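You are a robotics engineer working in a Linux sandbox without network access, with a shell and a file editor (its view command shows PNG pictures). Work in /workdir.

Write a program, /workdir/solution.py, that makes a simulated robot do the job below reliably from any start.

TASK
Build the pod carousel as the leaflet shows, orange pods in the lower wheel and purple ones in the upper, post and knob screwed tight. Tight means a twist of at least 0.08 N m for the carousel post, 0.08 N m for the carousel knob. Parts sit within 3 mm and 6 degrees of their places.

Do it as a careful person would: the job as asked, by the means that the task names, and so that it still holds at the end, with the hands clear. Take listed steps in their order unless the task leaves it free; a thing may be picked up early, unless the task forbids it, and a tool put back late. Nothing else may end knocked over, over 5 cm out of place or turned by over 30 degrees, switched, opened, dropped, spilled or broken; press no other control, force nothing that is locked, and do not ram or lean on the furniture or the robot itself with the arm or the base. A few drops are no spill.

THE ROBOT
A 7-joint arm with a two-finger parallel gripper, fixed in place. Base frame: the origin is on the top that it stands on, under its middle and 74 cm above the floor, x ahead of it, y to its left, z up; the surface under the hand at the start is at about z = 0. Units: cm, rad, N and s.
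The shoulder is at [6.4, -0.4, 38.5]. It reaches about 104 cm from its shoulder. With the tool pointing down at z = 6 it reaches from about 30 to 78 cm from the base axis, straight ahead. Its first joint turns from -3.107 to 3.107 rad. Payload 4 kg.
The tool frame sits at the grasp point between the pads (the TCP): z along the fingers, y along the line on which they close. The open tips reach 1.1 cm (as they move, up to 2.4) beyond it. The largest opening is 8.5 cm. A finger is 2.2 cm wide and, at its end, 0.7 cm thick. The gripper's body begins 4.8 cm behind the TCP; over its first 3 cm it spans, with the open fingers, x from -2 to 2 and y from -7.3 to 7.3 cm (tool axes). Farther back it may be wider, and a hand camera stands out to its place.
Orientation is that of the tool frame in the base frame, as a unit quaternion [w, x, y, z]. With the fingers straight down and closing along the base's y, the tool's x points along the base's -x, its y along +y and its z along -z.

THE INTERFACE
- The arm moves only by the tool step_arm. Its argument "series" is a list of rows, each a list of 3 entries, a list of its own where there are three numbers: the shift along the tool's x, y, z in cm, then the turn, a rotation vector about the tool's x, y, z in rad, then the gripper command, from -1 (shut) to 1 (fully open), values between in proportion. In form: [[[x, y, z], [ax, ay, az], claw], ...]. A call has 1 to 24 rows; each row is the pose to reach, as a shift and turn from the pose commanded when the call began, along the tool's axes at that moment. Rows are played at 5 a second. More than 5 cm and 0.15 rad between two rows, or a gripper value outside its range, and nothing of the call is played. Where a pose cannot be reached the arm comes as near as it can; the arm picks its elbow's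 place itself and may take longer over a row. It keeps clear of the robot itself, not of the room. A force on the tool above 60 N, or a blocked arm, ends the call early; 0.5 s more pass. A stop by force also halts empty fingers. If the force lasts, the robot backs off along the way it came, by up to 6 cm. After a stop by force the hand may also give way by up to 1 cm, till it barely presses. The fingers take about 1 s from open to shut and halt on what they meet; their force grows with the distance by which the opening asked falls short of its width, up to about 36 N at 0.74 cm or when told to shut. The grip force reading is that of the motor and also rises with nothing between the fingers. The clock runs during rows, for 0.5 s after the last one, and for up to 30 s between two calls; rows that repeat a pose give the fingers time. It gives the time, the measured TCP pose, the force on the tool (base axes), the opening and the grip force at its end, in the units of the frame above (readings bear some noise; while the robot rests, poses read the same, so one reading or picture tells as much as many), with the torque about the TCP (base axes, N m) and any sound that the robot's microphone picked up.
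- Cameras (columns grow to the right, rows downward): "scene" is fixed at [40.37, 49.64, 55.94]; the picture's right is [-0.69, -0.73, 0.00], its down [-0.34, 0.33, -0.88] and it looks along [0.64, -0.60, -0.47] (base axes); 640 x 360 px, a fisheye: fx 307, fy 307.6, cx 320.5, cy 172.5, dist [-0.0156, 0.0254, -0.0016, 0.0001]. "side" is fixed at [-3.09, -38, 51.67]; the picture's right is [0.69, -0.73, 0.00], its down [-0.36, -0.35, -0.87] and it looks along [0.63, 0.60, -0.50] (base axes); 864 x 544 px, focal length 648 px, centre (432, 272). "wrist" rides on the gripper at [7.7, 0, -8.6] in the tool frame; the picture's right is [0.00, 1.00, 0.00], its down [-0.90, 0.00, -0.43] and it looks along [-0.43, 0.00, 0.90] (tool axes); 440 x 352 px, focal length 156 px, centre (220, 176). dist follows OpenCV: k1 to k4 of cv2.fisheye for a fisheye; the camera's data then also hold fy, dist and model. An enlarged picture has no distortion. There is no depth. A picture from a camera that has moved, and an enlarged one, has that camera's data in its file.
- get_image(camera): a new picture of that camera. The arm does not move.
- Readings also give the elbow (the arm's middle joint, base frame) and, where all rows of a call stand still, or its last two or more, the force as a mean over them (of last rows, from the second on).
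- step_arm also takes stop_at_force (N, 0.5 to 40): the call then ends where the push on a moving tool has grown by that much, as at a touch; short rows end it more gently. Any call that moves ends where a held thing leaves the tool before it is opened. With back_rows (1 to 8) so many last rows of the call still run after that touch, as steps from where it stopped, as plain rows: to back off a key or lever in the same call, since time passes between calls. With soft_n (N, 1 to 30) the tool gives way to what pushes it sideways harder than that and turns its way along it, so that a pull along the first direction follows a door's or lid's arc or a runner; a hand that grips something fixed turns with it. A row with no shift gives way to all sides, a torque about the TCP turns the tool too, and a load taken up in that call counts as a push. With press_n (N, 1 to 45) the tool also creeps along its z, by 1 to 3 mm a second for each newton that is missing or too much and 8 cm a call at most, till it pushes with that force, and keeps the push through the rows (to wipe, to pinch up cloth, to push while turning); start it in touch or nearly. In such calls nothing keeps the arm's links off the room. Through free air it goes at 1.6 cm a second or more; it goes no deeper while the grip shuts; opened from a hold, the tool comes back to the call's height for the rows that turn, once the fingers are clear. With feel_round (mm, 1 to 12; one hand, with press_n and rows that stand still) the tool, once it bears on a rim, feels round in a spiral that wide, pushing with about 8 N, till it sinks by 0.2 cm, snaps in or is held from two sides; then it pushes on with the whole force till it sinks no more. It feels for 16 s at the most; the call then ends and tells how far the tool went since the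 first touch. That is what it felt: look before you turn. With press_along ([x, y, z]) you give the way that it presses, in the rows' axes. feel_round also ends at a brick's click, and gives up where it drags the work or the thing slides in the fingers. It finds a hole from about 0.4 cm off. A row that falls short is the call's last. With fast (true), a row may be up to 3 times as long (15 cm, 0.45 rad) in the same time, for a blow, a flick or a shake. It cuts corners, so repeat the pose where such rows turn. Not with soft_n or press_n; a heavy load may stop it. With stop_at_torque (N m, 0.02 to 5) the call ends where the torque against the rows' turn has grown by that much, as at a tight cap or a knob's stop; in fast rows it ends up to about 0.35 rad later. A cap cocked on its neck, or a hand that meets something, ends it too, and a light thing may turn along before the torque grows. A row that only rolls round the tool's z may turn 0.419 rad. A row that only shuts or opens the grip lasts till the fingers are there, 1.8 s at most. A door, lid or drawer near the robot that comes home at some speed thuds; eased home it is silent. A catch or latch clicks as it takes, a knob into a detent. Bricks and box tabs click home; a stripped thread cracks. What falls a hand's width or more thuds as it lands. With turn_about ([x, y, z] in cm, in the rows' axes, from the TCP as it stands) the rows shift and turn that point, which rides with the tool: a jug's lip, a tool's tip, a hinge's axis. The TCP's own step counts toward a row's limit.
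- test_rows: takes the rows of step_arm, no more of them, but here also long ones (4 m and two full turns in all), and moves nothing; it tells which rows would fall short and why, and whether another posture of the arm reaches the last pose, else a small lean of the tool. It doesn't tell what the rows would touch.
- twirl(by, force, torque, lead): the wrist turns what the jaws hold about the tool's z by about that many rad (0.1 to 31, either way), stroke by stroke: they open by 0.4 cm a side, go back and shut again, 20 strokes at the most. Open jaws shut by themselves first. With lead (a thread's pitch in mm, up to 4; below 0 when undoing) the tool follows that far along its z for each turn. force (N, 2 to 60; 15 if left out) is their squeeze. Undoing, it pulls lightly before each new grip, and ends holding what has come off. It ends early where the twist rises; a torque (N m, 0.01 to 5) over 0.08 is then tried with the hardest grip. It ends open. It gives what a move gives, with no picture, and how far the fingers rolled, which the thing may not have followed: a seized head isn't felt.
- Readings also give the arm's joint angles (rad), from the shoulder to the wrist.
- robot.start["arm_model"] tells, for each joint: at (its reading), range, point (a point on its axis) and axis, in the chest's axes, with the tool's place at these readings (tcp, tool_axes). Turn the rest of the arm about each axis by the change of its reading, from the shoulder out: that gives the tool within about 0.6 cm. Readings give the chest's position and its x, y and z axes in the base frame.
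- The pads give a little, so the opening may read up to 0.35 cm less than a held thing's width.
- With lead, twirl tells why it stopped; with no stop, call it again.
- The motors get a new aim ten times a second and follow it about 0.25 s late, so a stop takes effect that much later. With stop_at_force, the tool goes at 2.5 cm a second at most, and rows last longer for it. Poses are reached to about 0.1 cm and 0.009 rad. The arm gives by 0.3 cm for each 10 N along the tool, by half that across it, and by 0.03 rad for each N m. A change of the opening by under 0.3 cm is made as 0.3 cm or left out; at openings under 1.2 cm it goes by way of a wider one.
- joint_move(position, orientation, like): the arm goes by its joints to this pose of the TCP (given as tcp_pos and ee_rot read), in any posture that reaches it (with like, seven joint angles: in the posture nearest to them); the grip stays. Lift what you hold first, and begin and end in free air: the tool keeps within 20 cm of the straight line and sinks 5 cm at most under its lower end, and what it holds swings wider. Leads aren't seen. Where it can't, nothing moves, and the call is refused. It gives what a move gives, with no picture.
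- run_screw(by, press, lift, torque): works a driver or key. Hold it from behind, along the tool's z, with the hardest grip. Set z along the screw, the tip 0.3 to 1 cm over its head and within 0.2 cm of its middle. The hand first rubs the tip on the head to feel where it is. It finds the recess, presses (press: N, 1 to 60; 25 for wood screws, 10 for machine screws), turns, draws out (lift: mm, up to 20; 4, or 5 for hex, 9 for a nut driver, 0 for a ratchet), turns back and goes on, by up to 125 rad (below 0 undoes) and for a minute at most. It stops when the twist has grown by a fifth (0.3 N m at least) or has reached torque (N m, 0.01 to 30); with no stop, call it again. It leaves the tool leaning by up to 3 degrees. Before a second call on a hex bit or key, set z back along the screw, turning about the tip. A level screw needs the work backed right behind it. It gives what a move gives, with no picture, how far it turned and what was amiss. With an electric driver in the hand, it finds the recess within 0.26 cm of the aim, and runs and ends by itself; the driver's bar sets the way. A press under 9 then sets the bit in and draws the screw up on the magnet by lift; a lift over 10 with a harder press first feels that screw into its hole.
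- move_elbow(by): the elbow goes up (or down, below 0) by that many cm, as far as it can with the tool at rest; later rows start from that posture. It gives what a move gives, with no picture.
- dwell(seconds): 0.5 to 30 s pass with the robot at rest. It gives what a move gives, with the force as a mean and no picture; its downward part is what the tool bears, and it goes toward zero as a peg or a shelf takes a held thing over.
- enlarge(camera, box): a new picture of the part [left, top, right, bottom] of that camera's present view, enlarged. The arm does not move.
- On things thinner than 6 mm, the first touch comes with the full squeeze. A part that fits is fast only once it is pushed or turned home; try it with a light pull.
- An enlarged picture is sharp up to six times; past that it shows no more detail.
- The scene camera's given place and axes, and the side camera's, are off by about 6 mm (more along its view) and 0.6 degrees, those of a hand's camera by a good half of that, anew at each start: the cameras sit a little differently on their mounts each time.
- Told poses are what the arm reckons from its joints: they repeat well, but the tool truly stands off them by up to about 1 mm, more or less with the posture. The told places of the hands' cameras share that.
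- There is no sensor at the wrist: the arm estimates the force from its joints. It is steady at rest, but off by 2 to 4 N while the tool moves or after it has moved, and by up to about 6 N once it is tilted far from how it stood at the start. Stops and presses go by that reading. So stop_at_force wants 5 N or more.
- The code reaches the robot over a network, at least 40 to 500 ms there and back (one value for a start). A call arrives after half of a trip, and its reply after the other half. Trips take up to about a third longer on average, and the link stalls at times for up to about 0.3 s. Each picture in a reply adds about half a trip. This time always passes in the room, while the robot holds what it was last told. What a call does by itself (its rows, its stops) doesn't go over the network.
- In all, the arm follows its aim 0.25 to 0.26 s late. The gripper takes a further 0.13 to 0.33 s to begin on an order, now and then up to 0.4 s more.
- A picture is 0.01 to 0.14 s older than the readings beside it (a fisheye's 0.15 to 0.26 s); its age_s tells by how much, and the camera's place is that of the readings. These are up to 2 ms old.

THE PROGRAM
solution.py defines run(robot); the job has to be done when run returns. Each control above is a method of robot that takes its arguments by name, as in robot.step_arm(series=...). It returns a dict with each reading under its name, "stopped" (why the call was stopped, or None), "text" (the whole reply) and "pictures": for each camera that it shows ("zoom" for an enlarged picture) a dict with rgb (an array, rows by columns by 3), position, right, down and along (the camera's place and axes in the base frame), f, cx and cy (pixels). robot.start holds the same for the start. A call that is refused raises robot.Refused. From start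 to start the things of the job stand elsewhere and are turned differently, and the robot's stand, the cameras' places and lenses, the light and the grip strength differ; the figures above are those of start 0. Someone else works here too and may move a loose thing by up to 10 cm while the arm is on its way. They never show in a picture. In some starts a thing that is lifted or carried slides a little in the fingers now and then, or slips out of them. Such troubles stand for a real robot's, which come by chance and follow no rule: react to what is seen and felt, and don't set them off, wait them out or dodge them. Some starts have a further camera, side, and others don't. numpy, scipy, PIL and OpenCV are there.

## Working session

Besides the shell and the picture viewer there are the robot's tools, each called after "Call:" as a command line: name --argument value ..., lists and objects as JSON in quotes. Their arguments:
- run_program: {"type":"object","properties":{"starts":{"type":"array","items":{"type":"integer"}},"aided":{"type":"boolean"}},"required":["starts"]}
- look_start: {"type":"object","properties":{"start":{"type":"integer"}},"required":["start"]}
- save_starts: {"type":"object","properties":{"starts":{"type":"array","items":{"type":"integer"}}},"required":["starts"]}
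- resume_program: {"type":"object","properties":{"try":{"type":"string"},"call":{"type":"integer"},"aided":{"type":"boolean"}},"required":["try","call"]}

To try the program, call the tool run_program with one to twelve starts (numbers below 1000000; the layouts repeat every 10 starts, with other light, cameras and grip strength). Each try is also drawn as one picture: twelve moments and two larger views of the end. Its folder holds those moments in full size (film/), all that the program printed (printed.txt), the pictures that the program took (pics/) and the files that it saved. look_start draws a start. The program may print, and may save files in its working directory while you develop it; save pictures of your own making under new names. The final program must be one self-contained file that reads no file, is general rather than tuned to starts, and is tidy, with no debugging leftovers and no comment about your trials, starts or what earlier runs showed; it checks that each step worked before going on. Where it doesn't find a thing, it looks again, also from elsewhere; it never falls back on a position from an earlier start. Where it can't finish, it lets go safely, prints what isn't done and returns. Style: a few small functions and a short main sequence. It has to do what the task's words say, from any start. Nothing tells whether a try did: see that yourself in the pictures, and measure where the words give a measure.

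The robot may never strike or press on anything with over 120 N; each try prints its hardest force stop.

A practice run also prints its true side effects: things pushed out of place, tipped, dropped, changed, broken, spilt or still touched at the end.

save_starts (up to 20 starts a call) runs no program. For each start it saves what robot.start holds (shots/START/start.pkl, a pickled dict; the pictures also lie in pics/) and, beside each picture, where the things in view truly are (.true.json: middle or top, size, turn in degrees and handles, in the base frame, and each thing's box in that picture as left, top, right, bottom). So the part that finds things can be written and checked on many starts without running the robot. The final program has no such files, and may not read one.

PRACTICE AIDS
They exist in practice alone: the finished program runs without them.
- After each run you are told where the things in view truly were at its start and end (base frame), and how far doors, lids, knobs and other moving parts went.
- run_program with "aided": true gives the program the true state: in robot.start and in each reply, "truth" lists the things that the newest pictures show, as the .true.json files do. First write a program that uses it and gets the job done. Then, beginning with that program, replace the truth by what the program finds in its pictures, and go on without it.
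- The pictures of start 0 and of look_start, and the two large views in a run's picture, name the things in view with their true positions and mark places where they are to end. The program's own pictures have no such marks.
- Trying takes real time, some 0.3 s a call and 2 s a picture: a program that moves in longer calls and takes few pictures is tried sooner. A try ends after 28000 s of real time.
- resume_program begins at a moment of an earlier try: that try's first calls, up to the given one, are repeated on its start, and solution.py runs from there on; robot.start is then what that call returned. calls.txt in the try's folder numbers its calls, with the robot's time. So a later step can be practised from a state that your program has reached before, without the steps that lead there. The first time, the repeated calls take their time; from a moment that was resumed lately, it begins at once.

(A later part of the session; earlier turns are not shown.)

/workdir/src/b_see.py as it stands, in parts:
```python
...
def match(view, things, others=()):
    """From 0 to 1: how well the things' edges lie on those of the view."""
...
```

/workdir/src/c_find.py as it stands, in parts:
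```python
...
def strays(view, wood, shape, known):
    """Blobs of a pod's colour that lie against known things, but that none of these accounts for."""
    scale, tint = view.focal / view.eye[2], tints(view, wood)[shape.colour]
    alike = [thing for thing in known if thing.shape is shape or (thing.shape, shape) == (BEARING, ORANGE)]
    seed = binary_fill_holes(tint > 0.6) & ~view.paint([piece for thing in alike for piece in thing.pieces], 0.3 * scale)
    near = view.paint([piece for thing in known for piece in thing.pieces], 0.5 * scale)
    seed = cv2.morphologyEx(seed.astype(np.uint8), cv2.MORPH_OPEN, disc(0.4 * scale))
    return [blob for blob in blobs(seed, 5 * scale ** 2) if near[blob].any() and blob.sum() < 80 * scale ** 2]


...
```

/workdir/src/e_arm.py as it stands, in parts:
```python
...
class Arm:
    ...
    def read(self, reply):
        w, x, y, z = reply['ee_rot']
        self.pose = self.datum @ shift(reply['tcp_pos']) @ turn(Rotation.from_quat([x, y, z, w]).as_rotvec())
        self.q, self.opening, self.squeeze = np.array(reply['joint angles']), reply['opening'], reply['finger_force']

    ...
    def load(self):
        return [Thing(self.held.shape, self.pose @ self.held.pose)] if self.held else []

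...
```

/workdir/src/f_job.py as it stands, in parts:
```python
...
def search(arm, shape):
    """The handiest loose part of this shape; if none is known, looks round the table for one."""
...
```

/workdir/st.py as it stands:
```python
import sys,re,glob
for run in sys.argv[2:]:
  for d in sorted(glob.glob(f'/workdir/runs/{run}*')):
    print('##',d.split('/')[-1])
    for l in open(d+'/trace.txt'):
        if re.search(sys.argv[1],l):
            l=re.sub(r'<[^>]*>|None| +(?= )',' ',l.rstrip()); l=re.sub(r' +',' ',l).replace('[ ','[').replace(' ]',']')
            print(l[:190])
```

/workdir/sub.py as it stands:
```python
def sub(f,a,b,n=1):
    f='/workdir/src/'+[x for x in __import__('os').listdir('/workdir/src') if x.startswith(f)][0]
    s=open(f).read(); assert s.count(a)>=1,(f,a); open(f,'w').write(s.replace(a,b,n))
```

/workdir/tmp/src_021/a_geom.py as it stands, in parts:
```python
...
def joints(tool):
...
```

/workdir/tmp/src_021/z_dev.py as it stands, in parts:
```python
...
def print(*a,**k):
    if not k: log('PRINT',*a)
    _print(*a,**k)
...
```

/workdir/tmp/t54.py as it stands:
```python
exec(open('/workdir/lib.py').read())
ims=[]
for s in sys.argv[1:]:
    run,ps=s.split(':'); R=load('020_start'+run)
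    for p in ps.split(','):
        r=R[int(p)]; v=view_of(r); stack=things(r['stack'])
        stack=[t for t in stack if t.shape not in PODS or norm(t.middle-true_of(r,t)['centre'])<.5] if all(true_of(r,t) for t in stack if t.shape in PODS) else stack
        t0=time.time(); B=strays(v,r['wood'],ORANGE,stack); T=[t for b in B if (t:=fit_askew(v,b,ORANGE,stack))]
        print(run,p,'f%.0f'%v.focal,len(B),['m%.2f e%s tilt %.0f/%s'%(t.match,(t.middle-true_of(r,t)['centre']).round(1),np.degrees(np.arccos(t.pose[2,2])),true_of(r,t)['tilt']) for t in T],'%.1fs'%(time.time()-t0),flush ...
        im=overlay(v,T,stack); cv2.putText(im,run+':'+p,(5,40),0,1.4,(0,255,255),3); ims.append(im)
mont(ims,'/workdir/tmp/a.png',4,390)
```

View /workdir/tmp/a.png

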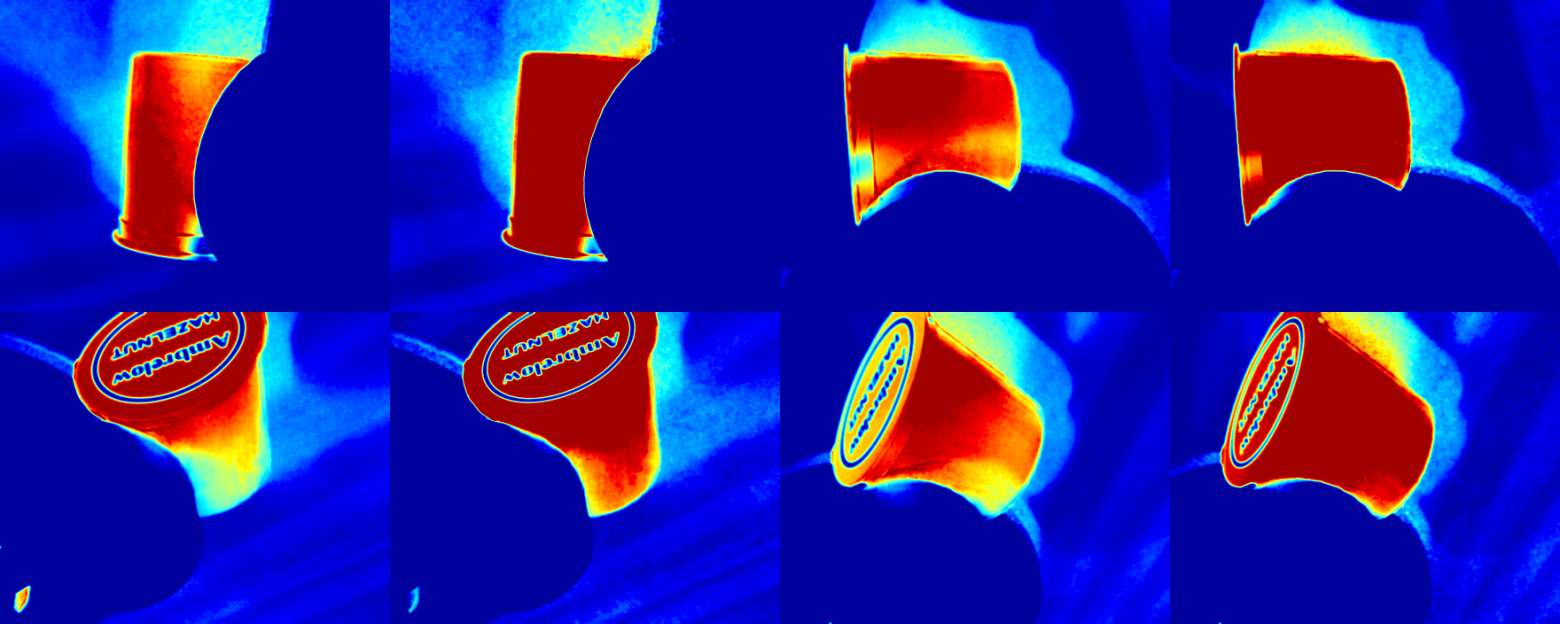

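```bash
cd /workdir && export OMP_NUM_THREADS=1; cat > tmp/e55.py <<'E'
exec(open('sub.py').read())
sub('c',"binary_fill_holes(tint > 0.6) & ~view","binary_fill_holes(tint > (1.05 if shape is ORANGE else 0.6)) & ~view")
sub('c',"blob.sum() < 80 * scale","blob.sum() < 150 * scale")
E
python tmp/e55.py; python tmp/t54.py 103:107,109,110,116,119,121,123,124,128,180 106:82,83,84 105:109,110,111
```

```text
103 107 f691 1 [] 2.6s
103 109 f615 1 ['m0.54 e[ 0.  -0.1  0. ] tilt 82/82'] 2.3s
103 110 f274 1 ['m0.48 e[-0.   0.2 -0.1] tilt 104/82'] 2.5s
103 116 f274 1 ['m0.58 e[-0.2 -0.   0. ] tilt 82/82'] 4.1s
103 119 f777 1 ['m0.57 e[-0.  -0.1  0. ] tilt 82/82'] 3.7s
103 121 f761 2 [] 4.6s
103 123 f762 1 [] 3.2s
103 124 f274 1 ['m0.58 e[ 0.1 -0.1  0. ] tilt 82/82'] 4.0s
103 128 f274 1 ['m0.69 e[-0.2  0.   0. ] tilt 82/82'] 3.3s
103 180 f274 1 ['m0.63 e[-0.3 -0.2  0. ] tilt 82/82'] 3.0s
106 82 f421 1 ['m0.60 e[-0.  -0.  -0.4] tilt 103/104'] 4.0s
106 83 f417 1 ['m0.63 e[ 0.   0.1 -0. ] tilt 104/104'] 3.8s
106 84 f501 1 ['m0.54 e[ 0.  0. -0.] tilt 104/104'] 4.7s
105 109 f385 1 ['m0.54 e[0.1 0.  0.6] tilt 104/106'] 3.2s
105 110 f470 1 ['m0.63 e[-0.  -0.1 -0.2] tilt 105/106'] 3.2s
105 111 f400 1 ['m0.71 e[ 0.1 -0.1 -0.2] tilt 105/106'] 3.3s
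```

```bash
cd /workdir && export OMP_NUM_THREADS=1; cat > tmp/t56.py <<'E'
import glob,re,numpy as np,pickle
def P(l): return np.array(re.search(r' p \[([^\]]*)\]',l)[1].split(),float)
for d in sorted(glob.glob('runs/0[012]*')):
    try: L=open(d+'/trace.txt').read().split('\n')
    except: continue
    if int(d[5:8])<10: continue
    take=None
    for i,l in enumerate(L):
        if re.match(r'\d+ \d+ +take ',l): take=i
        if 'PRINT' in l and 'left the fingers' in l and take:
            S=L[take:i]; inj=any('INJECT' in s for s in S); M=[s for s in S if ' . ' in s and ' p [' in s]
            g=[k for k,s in enumerate(M) if float(re.search(r' g ([\d.]+)',s)[1])>10]
            if not g: continue
            M=M[g[0]:]; p0,p1,pp=P(M[0]),P(M[-1]),P(M[-2])
            name=l.split('the ')[1].split(' left')[0]
            T=[re.search(r'\[([^\]]*)\] tilt (\d+)',s) for s in L[i-12:i+14] if 'TRUTH' in s and (name.split()[-1] in s) and int(s.split()[0])>=int(M[-1].split()[0])-1]
            land=np.array(T[-1][1].split(','),float) if T else None
            if not inj: print(d[5:],M[-1].split()[0],'%-10s'%name,'moves',len(M)-1,M[-1].split()[3],'dt',int(M[-1].split()[1])-int(M[0].split()[1]),'z %.0f>%.0f'%(pp[2],p1[2]),'dist %.0f'%np.linalg.norm((p1-p0)[:2]),'' if land is None else 'landed %.0f from hand tilt %s'%(np.linalg.norm((land-p1)[:2]),T[-1][2]))
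E
python tmp/t56.py; cat > tmp/t57.py <<'E'
exec(open('/workdir/lib.py').read())
for d in sorted(glob.glob('runs/020*')):
    R=pickle.load(open(d+'/views.pkl','rb')); q=np.array([joints(r['tool'])[0] for r in R[:100]]); print(d[5:],R[30]['stack'][0][1][:2,3].round(),q.min().round(2),q.max().round(2),end=' | ')
E
python tmp/t57.py
```

```text
011_start36 97 post       moves 2 step_ dt 3 z 13>18 dist 0 
012_start32 106 bearing    moves 2 step_ dt 2 z 5>6 dist 0 landed 0 from hand tilt 0
012_start34 192 orange pod moves 2 step_ dt 2 z 7>12 dist 0 landed 11 from hand tilt 82
012_start39 51 post       moves 2 step_ dt 2 z 5>6 dist 0 landed 2 from hand tilt 94
012_start39 93 post       moves 2 joint dt 4 z 5>6 dist 0 landed 1 from hand tilt 94
015_start45 55 post       moves 2 step_ dt 2 z 5>6 dist 0 landed 1 from hand tilt 94
020_start100 254 wheel      moves 2 step_ dt 2 z 6>7 dist 0 
020_start100 337 purple pod moves 2 joint dt 4 z 7>11 dist 4 landed 2 from hand tilt 82
020_start103 155 orange pod moves 3 joint dt 5 z 14>14 dist 8 landed 23 from hand tilt 82
020_start105 100 post       moves 3 joint dt 4 z 18>18 dist 18 
020_start105 310 orange pod moves 3 joint dt 5 z 18>15 dist 4 landed 6 from hand tilt 82
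020_start106 165 orange pod moves 3 joint dt 5 z 14>14 dist 7 landed 11 from hand tilt 82
020_start109 282 wheel      moves 2 step_ dt 2 z 6>7 dist 0 landed 1 from hand tilt 4
020_start109 318 purple pod moves 3 joint dt 6 z 8>11 dist 17 landed 2 from hand tilt 0
020_start100 [53. 17.] -0.62 1.1 | 020_start101 [51. 12.] -0.74 1.0 | 020_start102 [53. 23.] -0.97 1.13 | 020_start103 [52. 21.] -0.06 1.24 | 020_start104 [40. -4.] -1.03 1.5 | 020_start105 [ 16. -51.] -2.09 -0.63 | 020_start106 [52. 11.] -0.55 1.1 | 020_start107 [53. 10.] -0.65 0.73 | 020_start108 [48. 18.] -0.41 1.29 | 020_start109 [42. -7.] -0.78 0.92 | 
```

```bash
cd /workdir && grep -n "PRINT" runs/020_start106/trace.txt | awk '{print $1,$2,$6,$7,$8,$9}' | tr '\n' ';' | cut -c1-900; echo; tail -32 runs/020_start106/trace.txt | cut -c1-200; python st.py 'fingers missed|did not go|no way to put' 020_start10{2,4,5,7} | grep -v '!!'
```

```text
279:165 510 the orange pod left;566:306 772 a part is missing;644:392 928 no orange pod was;720:479 1125 the arm found no;851:620 1401 the arm found no;929:709 1598 the arm found no;989:772 1717 the arm found no;1119:914 1981 the arm found no;1132:918 1984 the arm found no;1145:922 1986 the arm found no;1158:926 1987 the arm found no;1172:931 1989 the arm found no;1185:935 1991 the arm found no;1198:939 1993 the arm found no;1211:943 1995 the arm found no;1212:943 1995 the orange pod could;1215:944 1996 pics 333 time 1996.5;

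935 1991  !! approach Retry the arm found no way
935 1991  PRINT Trying again: the arm found no way
935 1991  ======== advance 7 orange pod cpu 325
935 1991  in_the_way
935 1991  approach orange pod None
935 1991   search orange pod
935 1991    look_round [42.5  6.5  0. ]
936 1991     REFUSED joint_move [ 7.46 41.32 13.19] [ 1.93  1.31  1.05  1.24 -0.8   1.77 -1.95] [ 2.62  1.67  1.4   0.99 -0.89  2.04 -2.17] it found no way ther
937 1991     REFUSED joint_move [-3.49 39.83 11.3 ] [ 2.28  1.49  1.23  1.11 -0.85  1.9  -2.06] [ 2.62  1.67  1.4   0.99 -0.89  2.04 -2.17] it found no way ther
938 1991     REFUSED joint_move [-8.95 37.73 10.44] [ 2.45  1.58  1.31  1.05 -0.87  1.97 -2.12] [ 2.62  1.67  1.4   0.99 -0.89  2.04 -2.17] it found no way ther
939 1993     . step_  p [-13.59  35.42   8.42] F [ 1.4 -1.5  0.4] o 6.44 g 0.0 
939 1993    !! look_round Retry the arm found no way
939 1993   !! search Retry the arm found no way
939 1993  !! approach Retry the arm found no way
939 1993  PRINT Trying again: the arm found no way
939 1993  ======== advance 7 orange pod cpu 326
939 1993  in_the_way
939 1993  approach orange pod None
939 1993   search orange pod
939 1993    look_round [42.5  6.5  0. ]
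940 1993     REFUSED joint_move [ 7.63 41.89 13.13] [ 1.93  1.29  1.05  1.27 -0.81  1.73 -2.02] [ 2.62  1.67  1.4   0.99 -0.89  2.04 -2.17] it found no way ther
941 1993     REFUSED joint_move [-3.47 40.19 11.27] [ 2.28  1.48  1.23  1.13 -0.85  1.88 -2.1 ] [ 2.62  1.67  1.4   0.99 -0.89  2.04 -2.17] it found no way ther
942 1993     REFUSED joint_move [-8.96 37.93 10.43] [ 2.45  1.57  1.31  1.06 -0.87  1.96 -2.14] [ 2.62  1.67  1.4   0.99 -0.89  2.04 -2.17] it found no way ther
943 1995     . step_  p [-13.59  35.42   8.42] F [ 1.5 -1.6  0.5] o 6.44 g 0.1 
943 1995    !! look_round Retry the arm found no way
943 1995   !! search Retry the arm found no way
943 1995  !! approach Retry the arm found no way
943 1995  PRINT Trying again: the arm found no way
943 1995  PRINT Not finished: the orange pod could not be mounted. Not mounted: orange pod, sleeve, wheel, purple pod, purple pod, purple pod, purple pod, knob
943 1995  stand_clear
944 1996   . step_  p [-13.57  35.47  19.69] F [2.  0.  1.8] o 6.44 g 0.0 
944 1996  PRINT calls 944 pics 333 time 1996.5 cpu 326
## 020_start102
108 340 PRINT Trying again: the fingers missed the bearing
522 1154 PRINT Trying again: the purple pod did not go into place
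## 020_start104
96 299 PRINT Trying again: the fingers missed the bearing
## 020_start105
164 438 PRINT Trying again: no way to put the bearing down
## 020_start107
180 474 PRINT Trying again: the fingers missed the orange pod
```

```bash
cd /workdir && f(){ awk -v a=$2 -v b=$3 '$1>=a && $1<=b' runs/020_start$1/trace.txt | grep -v "\. joint\|^[0-9]* [0-9]* *[a-z_]* *$\|plan_grasp\|= approach" | sed 's/  */ /g' | cut -c1-$4; }; f 102 98 112 170; echo; f 104 88 98 170; echo; f 107 172 182 170; echo; f 105 156 170 170
```

```text
98 320 = locate_carousel pic35 m0.64 [52.84 22.58] err[ 0.04 -0.02 -0. ] tilt 0/0
98 320 shows post 0.64 err[ 0.04 -0.02 -0. ] tilt 0/0
98 320 ======== advance 2 bearing cpu 31
98 320 approach bearing None
98 320 search bearing
98 320 = search <bearing [74.21 46.91 0.6 ] m0.62> 
101 327 . step_ p [73.62 46.78 9.54] F [ 2.1 -0.8 -0.4] o 5.39 g 0.0 
101 327 confirm <bearing [74.21 46.91 0.6 ] m0.62>
103 327 = confirm <bearing [74.1 46.87 0.6 ] m0.77> pic37 m0.77 err[-0. -0.03 0. ] tilt 0/0
103 327 take <bearing [74.1 46.87 0.6 ] m0.77> [73.52 46.74 2.73] yaw12 lean30 o5.4
104 331 TRUTH brass bearing [68.4, 45.9, 0.6] tilt 0 nearest known [74.1, 46.9, 0.6]
104 331 . step_ stop_at_force=7 p [73.5 46.77 6.52] F [ 2.7 -0.5 -0.3] o 5.39 g 0.1 
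105 334 TRUTH brass bearing [66.1, 45.6, 0.6] tilt 0 nearest known [68.4, 45.9, 0.6]
105 334 . step_ stop_at_force=7 p [73.55 46.78 2.57] F [ 2.4 1. -0.2] o 5.39 g 0.1 
106 336 . step_ p [73.54 46.76 2.57] F [ 2.3 1. -0.1] o 0.0 g 22.5 
107 338 . step_ p [73.54 46.76 2.57] F [ 2.2 1.1 -0.4] o 5.39 g 0.2 
108 340 . step_ p [73.52 46.68 9.55] F [ 1. -1.2 -0.7] o 5.39 g 0.1 
108 340 !! take Retry the fingers missed the bearing
108 340 PRINT Trying again: the fingers missed the bearing
108 340 ======== advance 2 bearing cpu 32
108 340 approach bearing None
108 340 search bearing
108 340 = search <bearing [74.1 46.87 0.6 ] m0.77> 
109 345 confirm <bearing [74.1 46.87 0.6 ] m0.77>
110 345 = confirm None pic38 m0.77 
110 345 examine <bearing [74.1 46.87 0.6 ] m0.77> ()
111 348 confirm <bearing [74.1 46.87 0.6 ] m0.77>
112 348 = confirm None pic39 m0.17 

89 289 . step_ p [13.16 30.75 9.79] F [0.8 0.2 1.4] o 5.35 g 0.1 
89 289 confirm <bearing [12.57 30.79 0.6 ] m0.62>
91 289 = confirm <bearing [12.62 30.9 0.6 ] m0.61> pic32 m0.61 err[ 0.02 0. -0. ] tilt 0/0
91 289 take <bearing [12.62 30.9 0.6 ] m0.61> [13.2 31.01 2.73] yaw10 lean-30 o5.4
92 292 TRUTH brass bearing [6.9, 31.6, 0.6] tilt 0 nearest known [12.6, 30.9, 0.6]
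92 292 . step_ stop_at_force=7 p [13.17 31. 6.83] F [-0.1 -0.9 2.3] o 5.35 g 0.1 
93 294 . step_ stop_at_force=7 p [13.18 30.97 2.78] F [-0.5 0.5 1.6] o 5.35 g 0.1 
94 296 . step_ p [13.22 30.99 2.79] F [-0.7 0.4 1.5] o 0.0 g 33.2 
95 298 . step_ p [13.22 30.99 2.78] F [-0.6 0.4 1.5] o 5.4 g 0.1 
96 299 . step_ p [13.23 31.01 9.88] F [-0.1 0.3 0.1] o 5.4 g 0.0 
96 299 !! take Retry the fingers missed the bearing
96 299 PRINT Trying again: the fingers missed the bearing
96 299 ======== advance 2 bearing cpu 30
96 299 approach bearing None
96 299 search bearing
96 299 = search <bearing [12.62 30.9 0.6 ] m0.61> 
97 301 confirm <bearing [12.62 30.9 0.6 ] m0.61>
98 301 = confirm None pic33 m0.21 
98 301 examine <bearing [12.62 30.9 0.6 ] m0.61> ()

172 462 . step_ p [72.65 29.07 11.71] F [-0.4 -0.2 -0.3] o 6.45 g 0.1 
172 462 confirm <orange pod [72.77 29.24 2.21] m0.58>
174 462 = confirm <orange pod [72.73 29.12 2.21] m0.65> pic51 m0.65 err[-0.07 0.02 0.01] tilt 0/0
174 462 take <orange pod [72.73 29.12 2.21] m0.65> [72.67 28.95 4.73] yaw-109 lean-10 o6.4
175 466 TRUTH hazelnut coffee pod [78.0, 24.4, 2.2] tilt 0 nearest known [72.8, 29.1, 2.2]
175 466 . step_ stop_at_force=7 p [72.69 28.9 8.67] F [ 0.9 0. -1. ] o 6.45 g 0.0 
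176 468 . step_ stop_at_force=7 p [72.62 28.95 4.7 ] F [ 0.1 -0.7 0.6] o 6.45 g 0.0 
177 470 . step_ p [72.62 28.95 4.69] F [ 0.6 -0.7 0.6] o 4.53 g 0.0 
178 471 . step_ p [72.62 28.95 4.69] F [ 0.5 -0.8 0.8] o 4.11 g 0.0 
179 473 . step_ p [72.62 28.95 4.69] F [ 0.5 -0.6 0.6] o 6.45 g 0.0 
180 474 . step_ p [72.71 28.91 11.74] F [ 0.1 0. -0.2] o 6.45 g 0.1 
180 474 !! take Retry the fingers missed the orange pod
180 474 PRINT Trying again: the fingers missed the orange pod
180 474 ======== advance 5 orange pod cpu 44
180 474 approach orange pod None
180 474 search orange pod
180 474 = search <orange pod [72.73 29.12 2.21] m0.65> 
181 481 confirm <orange pod [72.73 29.12 2.21] m0.65>

156 430 . step_ p [ 16.71 -51.7 18.98] F [ 1.4 0.8 -2.6] o 3.74 g 24.3 
156 430 = bring ([ 16.02 -51.3 3.25] yaw149 lean180, False) 
157 430 = check_hold None pic48 m0.75 hold [-0.72 -0. 2.08] axis [ 0.64 0.01 -0.77] err[-0.06 -0. -0.06] tilt 0/0
158 430 = carousel_in_place True pic49 m0.61 [ 16.02 -51.3 ] err[ 0.02 -0.1 0. ] tilt 0/0
158 430 = bring ([ 16.02 -51.3 3.25] yaw149 lean180, True) 
158 430 insert [ 16.02 -51.3 3.25] yaw149 lean180 [0. 0. 0.]
159 433 . step_ p [ 16.68 -51.68 17.91] F [-0.5 -0.3 -1.8] o 3.74 g 24.6 
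159 433 lower [ 16.02 -51.3 3.25] yaw149 lean180 -0.30 12
160 436 . step_ stop_at_force=12 p [ 16.7 -51.68 15.73] F [-0.5 -0.7 1.1] o 3.51 g 25.1 stopped in row 11: the force on the tool changed by as much as was asked; the comm
160 436 = lower 9.94 
160 436 lower [ 16.02 -51.28 3.25] yaw149 lean180 -0.30 12
161 437 . step_ stop_at_force=12 p [ 16.7 -51.68 15.73] F [-0.9 -0.6 1. ] o 3.51 g 25.0 stopped in row 4: the force on the tool changed by as much as was asked; the comma
161 437 = lower 9.94 
162 438 . step_ p [ 16.71 -51.71 19.01] F [ 1.1 0.1 -1.4] o 3.51 g 24.7 
162 438 = insert False 
163 438 = check_hold None pic50 m0.48 hold [-0.68 -0.07 2.02] axis [ 0.34 0.01 -0.94] err[-0.1 -0.07 0.15] tilt 20/21
164 438 = carousel_in_place True pic51 m0.62 [ 16.02 -51.3 ] err[ 0.02 -0.1 0. ] tilt 0/0
164 438 !! bring Retry no way to put the bearing down
164 438 !! mount Retry no way to put the bearing down
164 438 PRINT Trying again: no way to put the bearing down
164 438 ======== advance 2 bearing cpu 43
165 441 . step_ p [ 16.66 -51.67 19.89] F [ 0.8 -0.3 -1.7] o 3.51 g 24.9 
167 445 . step_ p [ 35.61 -43.51 5.14] F [ 0.4 -0.1 -0.6] o 3.51 g 25.4 
167 445 = bring ([ 35.5 -43.5 0. ] yaw-170 lean180, False) 
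168 445 = check_hold None pic52 m0.58 hold [-0.68 -0.07 2.02] axis [ 0.34 0.01 -0.94] err[-0.02 -0.18 0.03] tilt 0/1
168 445 = bring ([ 35.5 -43.5 0. ] yaw-170 lean180, True) 
168 445 lower [ 35.5 -43.5 0. ] yaw-170 lean180 -1.00 7
169 448 TRUTH brass bearing [35.6, -43.3, 1.2] tilt 1 nearest known [38.3, -78.0, 0.6]
169 448 . step_ stop_at_force=7 p [ 35.57 -43.37 3.28] F [-0.6 0. -0.7] o 3.51 g 25.1 
170 451 TRUTH brass bearing [35.6, -43.4, 0.6] tilt 0 nearest known [35.6, -43.3, 1.2]
170 451 . step_ stop_at_force=6 p [ 35.58 -43.48 2.7 ] F [-0.9 0.2 0.2] o 3.51 g 24.8 stopped in row 9: the force on the tool changed by as much as was asked; the command
170 451 = lower 0.09 
170 451 release 7.00
```

```bash
cd /workdir && awk '$1>=425 && $1<=522' runs/020_start102/trace.txt | grep "= check_hold\|= lower\|= insert\|= confirm\|take\|= carousel_in\|= locate\|stopped" | sed 's/  */ /g' | cut -c1-165 | head -40
```

```text
425 953 = check_hold None pic113 m0.62 hold [-1.13 0. 2. ] axis [ 0.79 0. -0.62] err[-0.02 -0.03 0.04] tilt 0/0
426 953 = carousel_in_place False pic114 m0.48 [52.81 22.6 ] err[0.01 0. 0. ] tilt 0/0 err[-0.09 0. 0.05] tilt 0/0 yaw 60/60 err[0.01 0. 0.05] tilt 0/2 yaw 60/60
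430 963 = locate_carousel pic115 m0.49 [52.77 22.57] err[-0.03 -0.03 0. ] tilt 0/0 err[-0.13 -0.03 0.05] tilt 0/0 yaw 60/60 err[-0.03 -0.03 0.05] tilt 0/2 yaw 60/60
435 974 = check_hold None pic116 m0.65 hold [-1.15 0.11 1.84] axis [ 0.79 0. -0.61] err[-0.02 -0.15 0.11] tilt 0/3
436 974 = carousel_in_place False pic117 m0.46 [52.77 22.57] err[-0.03 -0.03 0. ] tilt 0/0 err[-0.13 -0.03 0.05] tilt 0/0 yaw 60/60 err[-0.03 -0.03 0.05] tilt 0/2 ya
440 984 = locate_carousel pic118 m0.47 [52.79 22.58] err[-0.01 -0.02 0. ] tilt 0/0 err[-0.11 -0.02 0.05] tilt 0/0 yaw 60/60 err[-0.01 -0.02 0.05] tilt 0/2 yaw 60/60
444 993 = check_hold None pic119 m0.60 hold [-1.15 0.11 1.84] axis [ 0.79 0. -0.61] err[-0.11 -0.2 0.09] tilt 0/3
445 993 = carousel_in_place False pic120 m0.43 [52.79 22.58] err[-0.01 -0.02 0. ] tilt 0/0 err[-0.11 -0.02 0.05] tilt 0/0 yaw 60/60 err[-0.01 -0.02 0.05] tilt 0/2 ya
449 1003 = locate_carousel pic121 m0.46 [52.78 22.6 ] err[-0.02 -0. 0. ] tilt 0/0 err[-0.12 -0. 0.05] tilt 0/0 yaw 60/60 err[-0.02 -0. 0.05] tilt 0/2 yaw 60/60
454 1014 = check_hold None pic122 m0.60 hold [-1.15 0.11 1.84] axis [ 0.79 0. -0.61] err[-0.04 -0.19 0.09] tilt 0/3
455 1014 = carousel_in_place False pic123 m0.46 [52.78 22.6 ] err[-0.02 -0. 0. ] tilt 0/0 err[-0.12 -0. 0.05] tilt 0/0 yaw 60/60 err[-0.02 -0. 0.05] tilt 0/2 yaw 60/
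459 1024 = locate_carousel pic124 m0.46 [52.79 22.59] err[-0.01 -0.01 0. ] tilt 0/0 err[-0.11 -0.01 0.05] tilt 0/0 yaw 60/60 err[-0.01 -0.01 0.05] tilt 0/2 yaw 60/60
464 1035 = check_hold None pic125 m0.61 hold [-1.15 0.11 1.84] axis [ 0.79 0. -0.61] err[-0.16 -0.11 0.14] tilt 0/3
465 1035 = carousel_in_place False pic126 m0.46 [52.79 22.59] err[-0.01 -0.01 0. ] tilt 0/0 err[-0.11 -0.01 0.05] tilt 0/0 yaw 60/60 err[-0.01 -0.01 0.05] tilt 0/2 y
469 1045 = locate_carousel pic127 m0.46 [52.81 22.59] err[ 0.01 -0.01 0. ] tilt 0/0 err[-0.09 -0.01 0.05] tilt 0/0 yaw 60/60 err[ 0.01 -0.01 0.05] tilt 0/2 yaw 60/60
473 1054 = check_hold None pic128 m0.59 hold [-1.15 0.11 1.84] axis [ 0.79 0. -0.61] err[-0.06 -0.19 0.13] tilt 0/3
474 1054 = carousel_in_place False pic129 m0.46 [52.81 22.59] err[ 0.01 -0.01 0. ] tilt 0/0 err[-0.09 -0.01 0.05] tilt 0/0 yaw 60/60 err[ 0.01 -0.01 0.05] tilt 0/2 y
478 1064 = locate_carousel pic130 m0.47 [52.77 22.6 ] err[-0.03 0. 0. ] tilt 0/0 err[-0.13 0. 0.05] tilt 0/0 yaw 60/60 err[-0.03 0. 0.05] tilt 0/2 yaw 60/60
483 1075 = check_hold None pic131 m0.67 hold [-1.15 0.11 1.84] axis [ 0.79 0. -0.61] err[-0.09 -0.2 0.1 ] tilt 0/5
484 1075 = carousel_in_place False pic132 m0.42 [52.77 22.6 ] err[-0.03 0. 0. ] tilt 0/0 err[-0.13 0. 0.05] tilt 0/0 yaw 60/60 err[-0.03 0. 0.05] tilt 0/2 yaw 60/60
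488 1085 = locate_carousel pic133 m0.46 [52.8 22.58] err[-0. -0.02 0. ] tilt 0/0 err[-0.1 -0.02 0.05] tilt 0/0 yaw 60/60 err[-0. -0.02 0.05] tilt 0/2 yaw 60/60
493 1096 = check_hold None pic134 m0.63 hold [-1.15 0.11 1.84] axis [ 0.79 0. -0.61] err[-0.1 -0.1 0.11] tilt 0/5
494 1096 = carousel_in_place False pic135 m0.47 [52.8 22.58] err[-0. -0.02 0. ] tilt 0/0 err[-0.1 -0.02 0.05] tilt 0/0 yaw 60/60 err[-0. -0.02 0.05] tilt 0/2 yaw 60/
498 1106 = locate_carousel pic136 m0.47 [52.8 22.59] err[-0. -0.01 0. ] tilt 0/0 err[-0.1 -0.01 0.05] tilt 0/0 yaw 60/60 err[-0. -0.01 0.05] tilt 0/2 yaw 60/60
502 1114 = check_hold None pic137 m0.71 hold [-1.11 0.12 1.87] axis [ 0.71 0. -0.7 ] err[ 0.13 -0.06 0.01] tilt 7/7
503 1114 = carousel_in_place False pic138 m0.45 [52.8 22.59] err[-0. -0.01 0. ] tilt 0/0 err[-0.1 -0.01 0.05] tilt 0/0 yaw 60/60 err[-0. -0.01 0.05] tilt 0/2 yaw 60/
508 1126 = locate_carousel pic139 m0.47 [52.8 22.6] err[-0. -0. 0.] tilt 0/0 err[-0.1 -0. 0.05] tilt 0/0 yaw 60/60 err[-0. -0. 0.05] tilt 0/2 yaw 60/60
513 1137 = check_hold None pic140 m0.72 hold [-1.11 0.12 1.87] axis [ 0.71 0. -0.7 ] err[ 0.13 0.03 -0.03] tilt 0/6
514 1137 = carousel_in_place True pic141 m0.46 [52.8 22.6] err[-0. -0. 0.] tilt 0/0 err[-0.1 -0. 0.05] tilt 0/0 yaw 60/60 err[-0. -0. 0.05] tilt 0/2 yaw 60/60
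518 1145 = check_hold None pic142 m0.71 hold [-1.11 0.12 1.87] axis [ 0.71 0. -0.7 ] err[ 0.06 -0.02 -0.02] tilt 0/5
520 1151 . step_ stop_at_force=6 p [45.94 45.5 4.29] F [ 0.7 -0.5 0.3] o 4.75 g 17.5 stopped in row 9: the force on the tool changed by as much as was asked; the com
520 1151 = lower 0.14 
```

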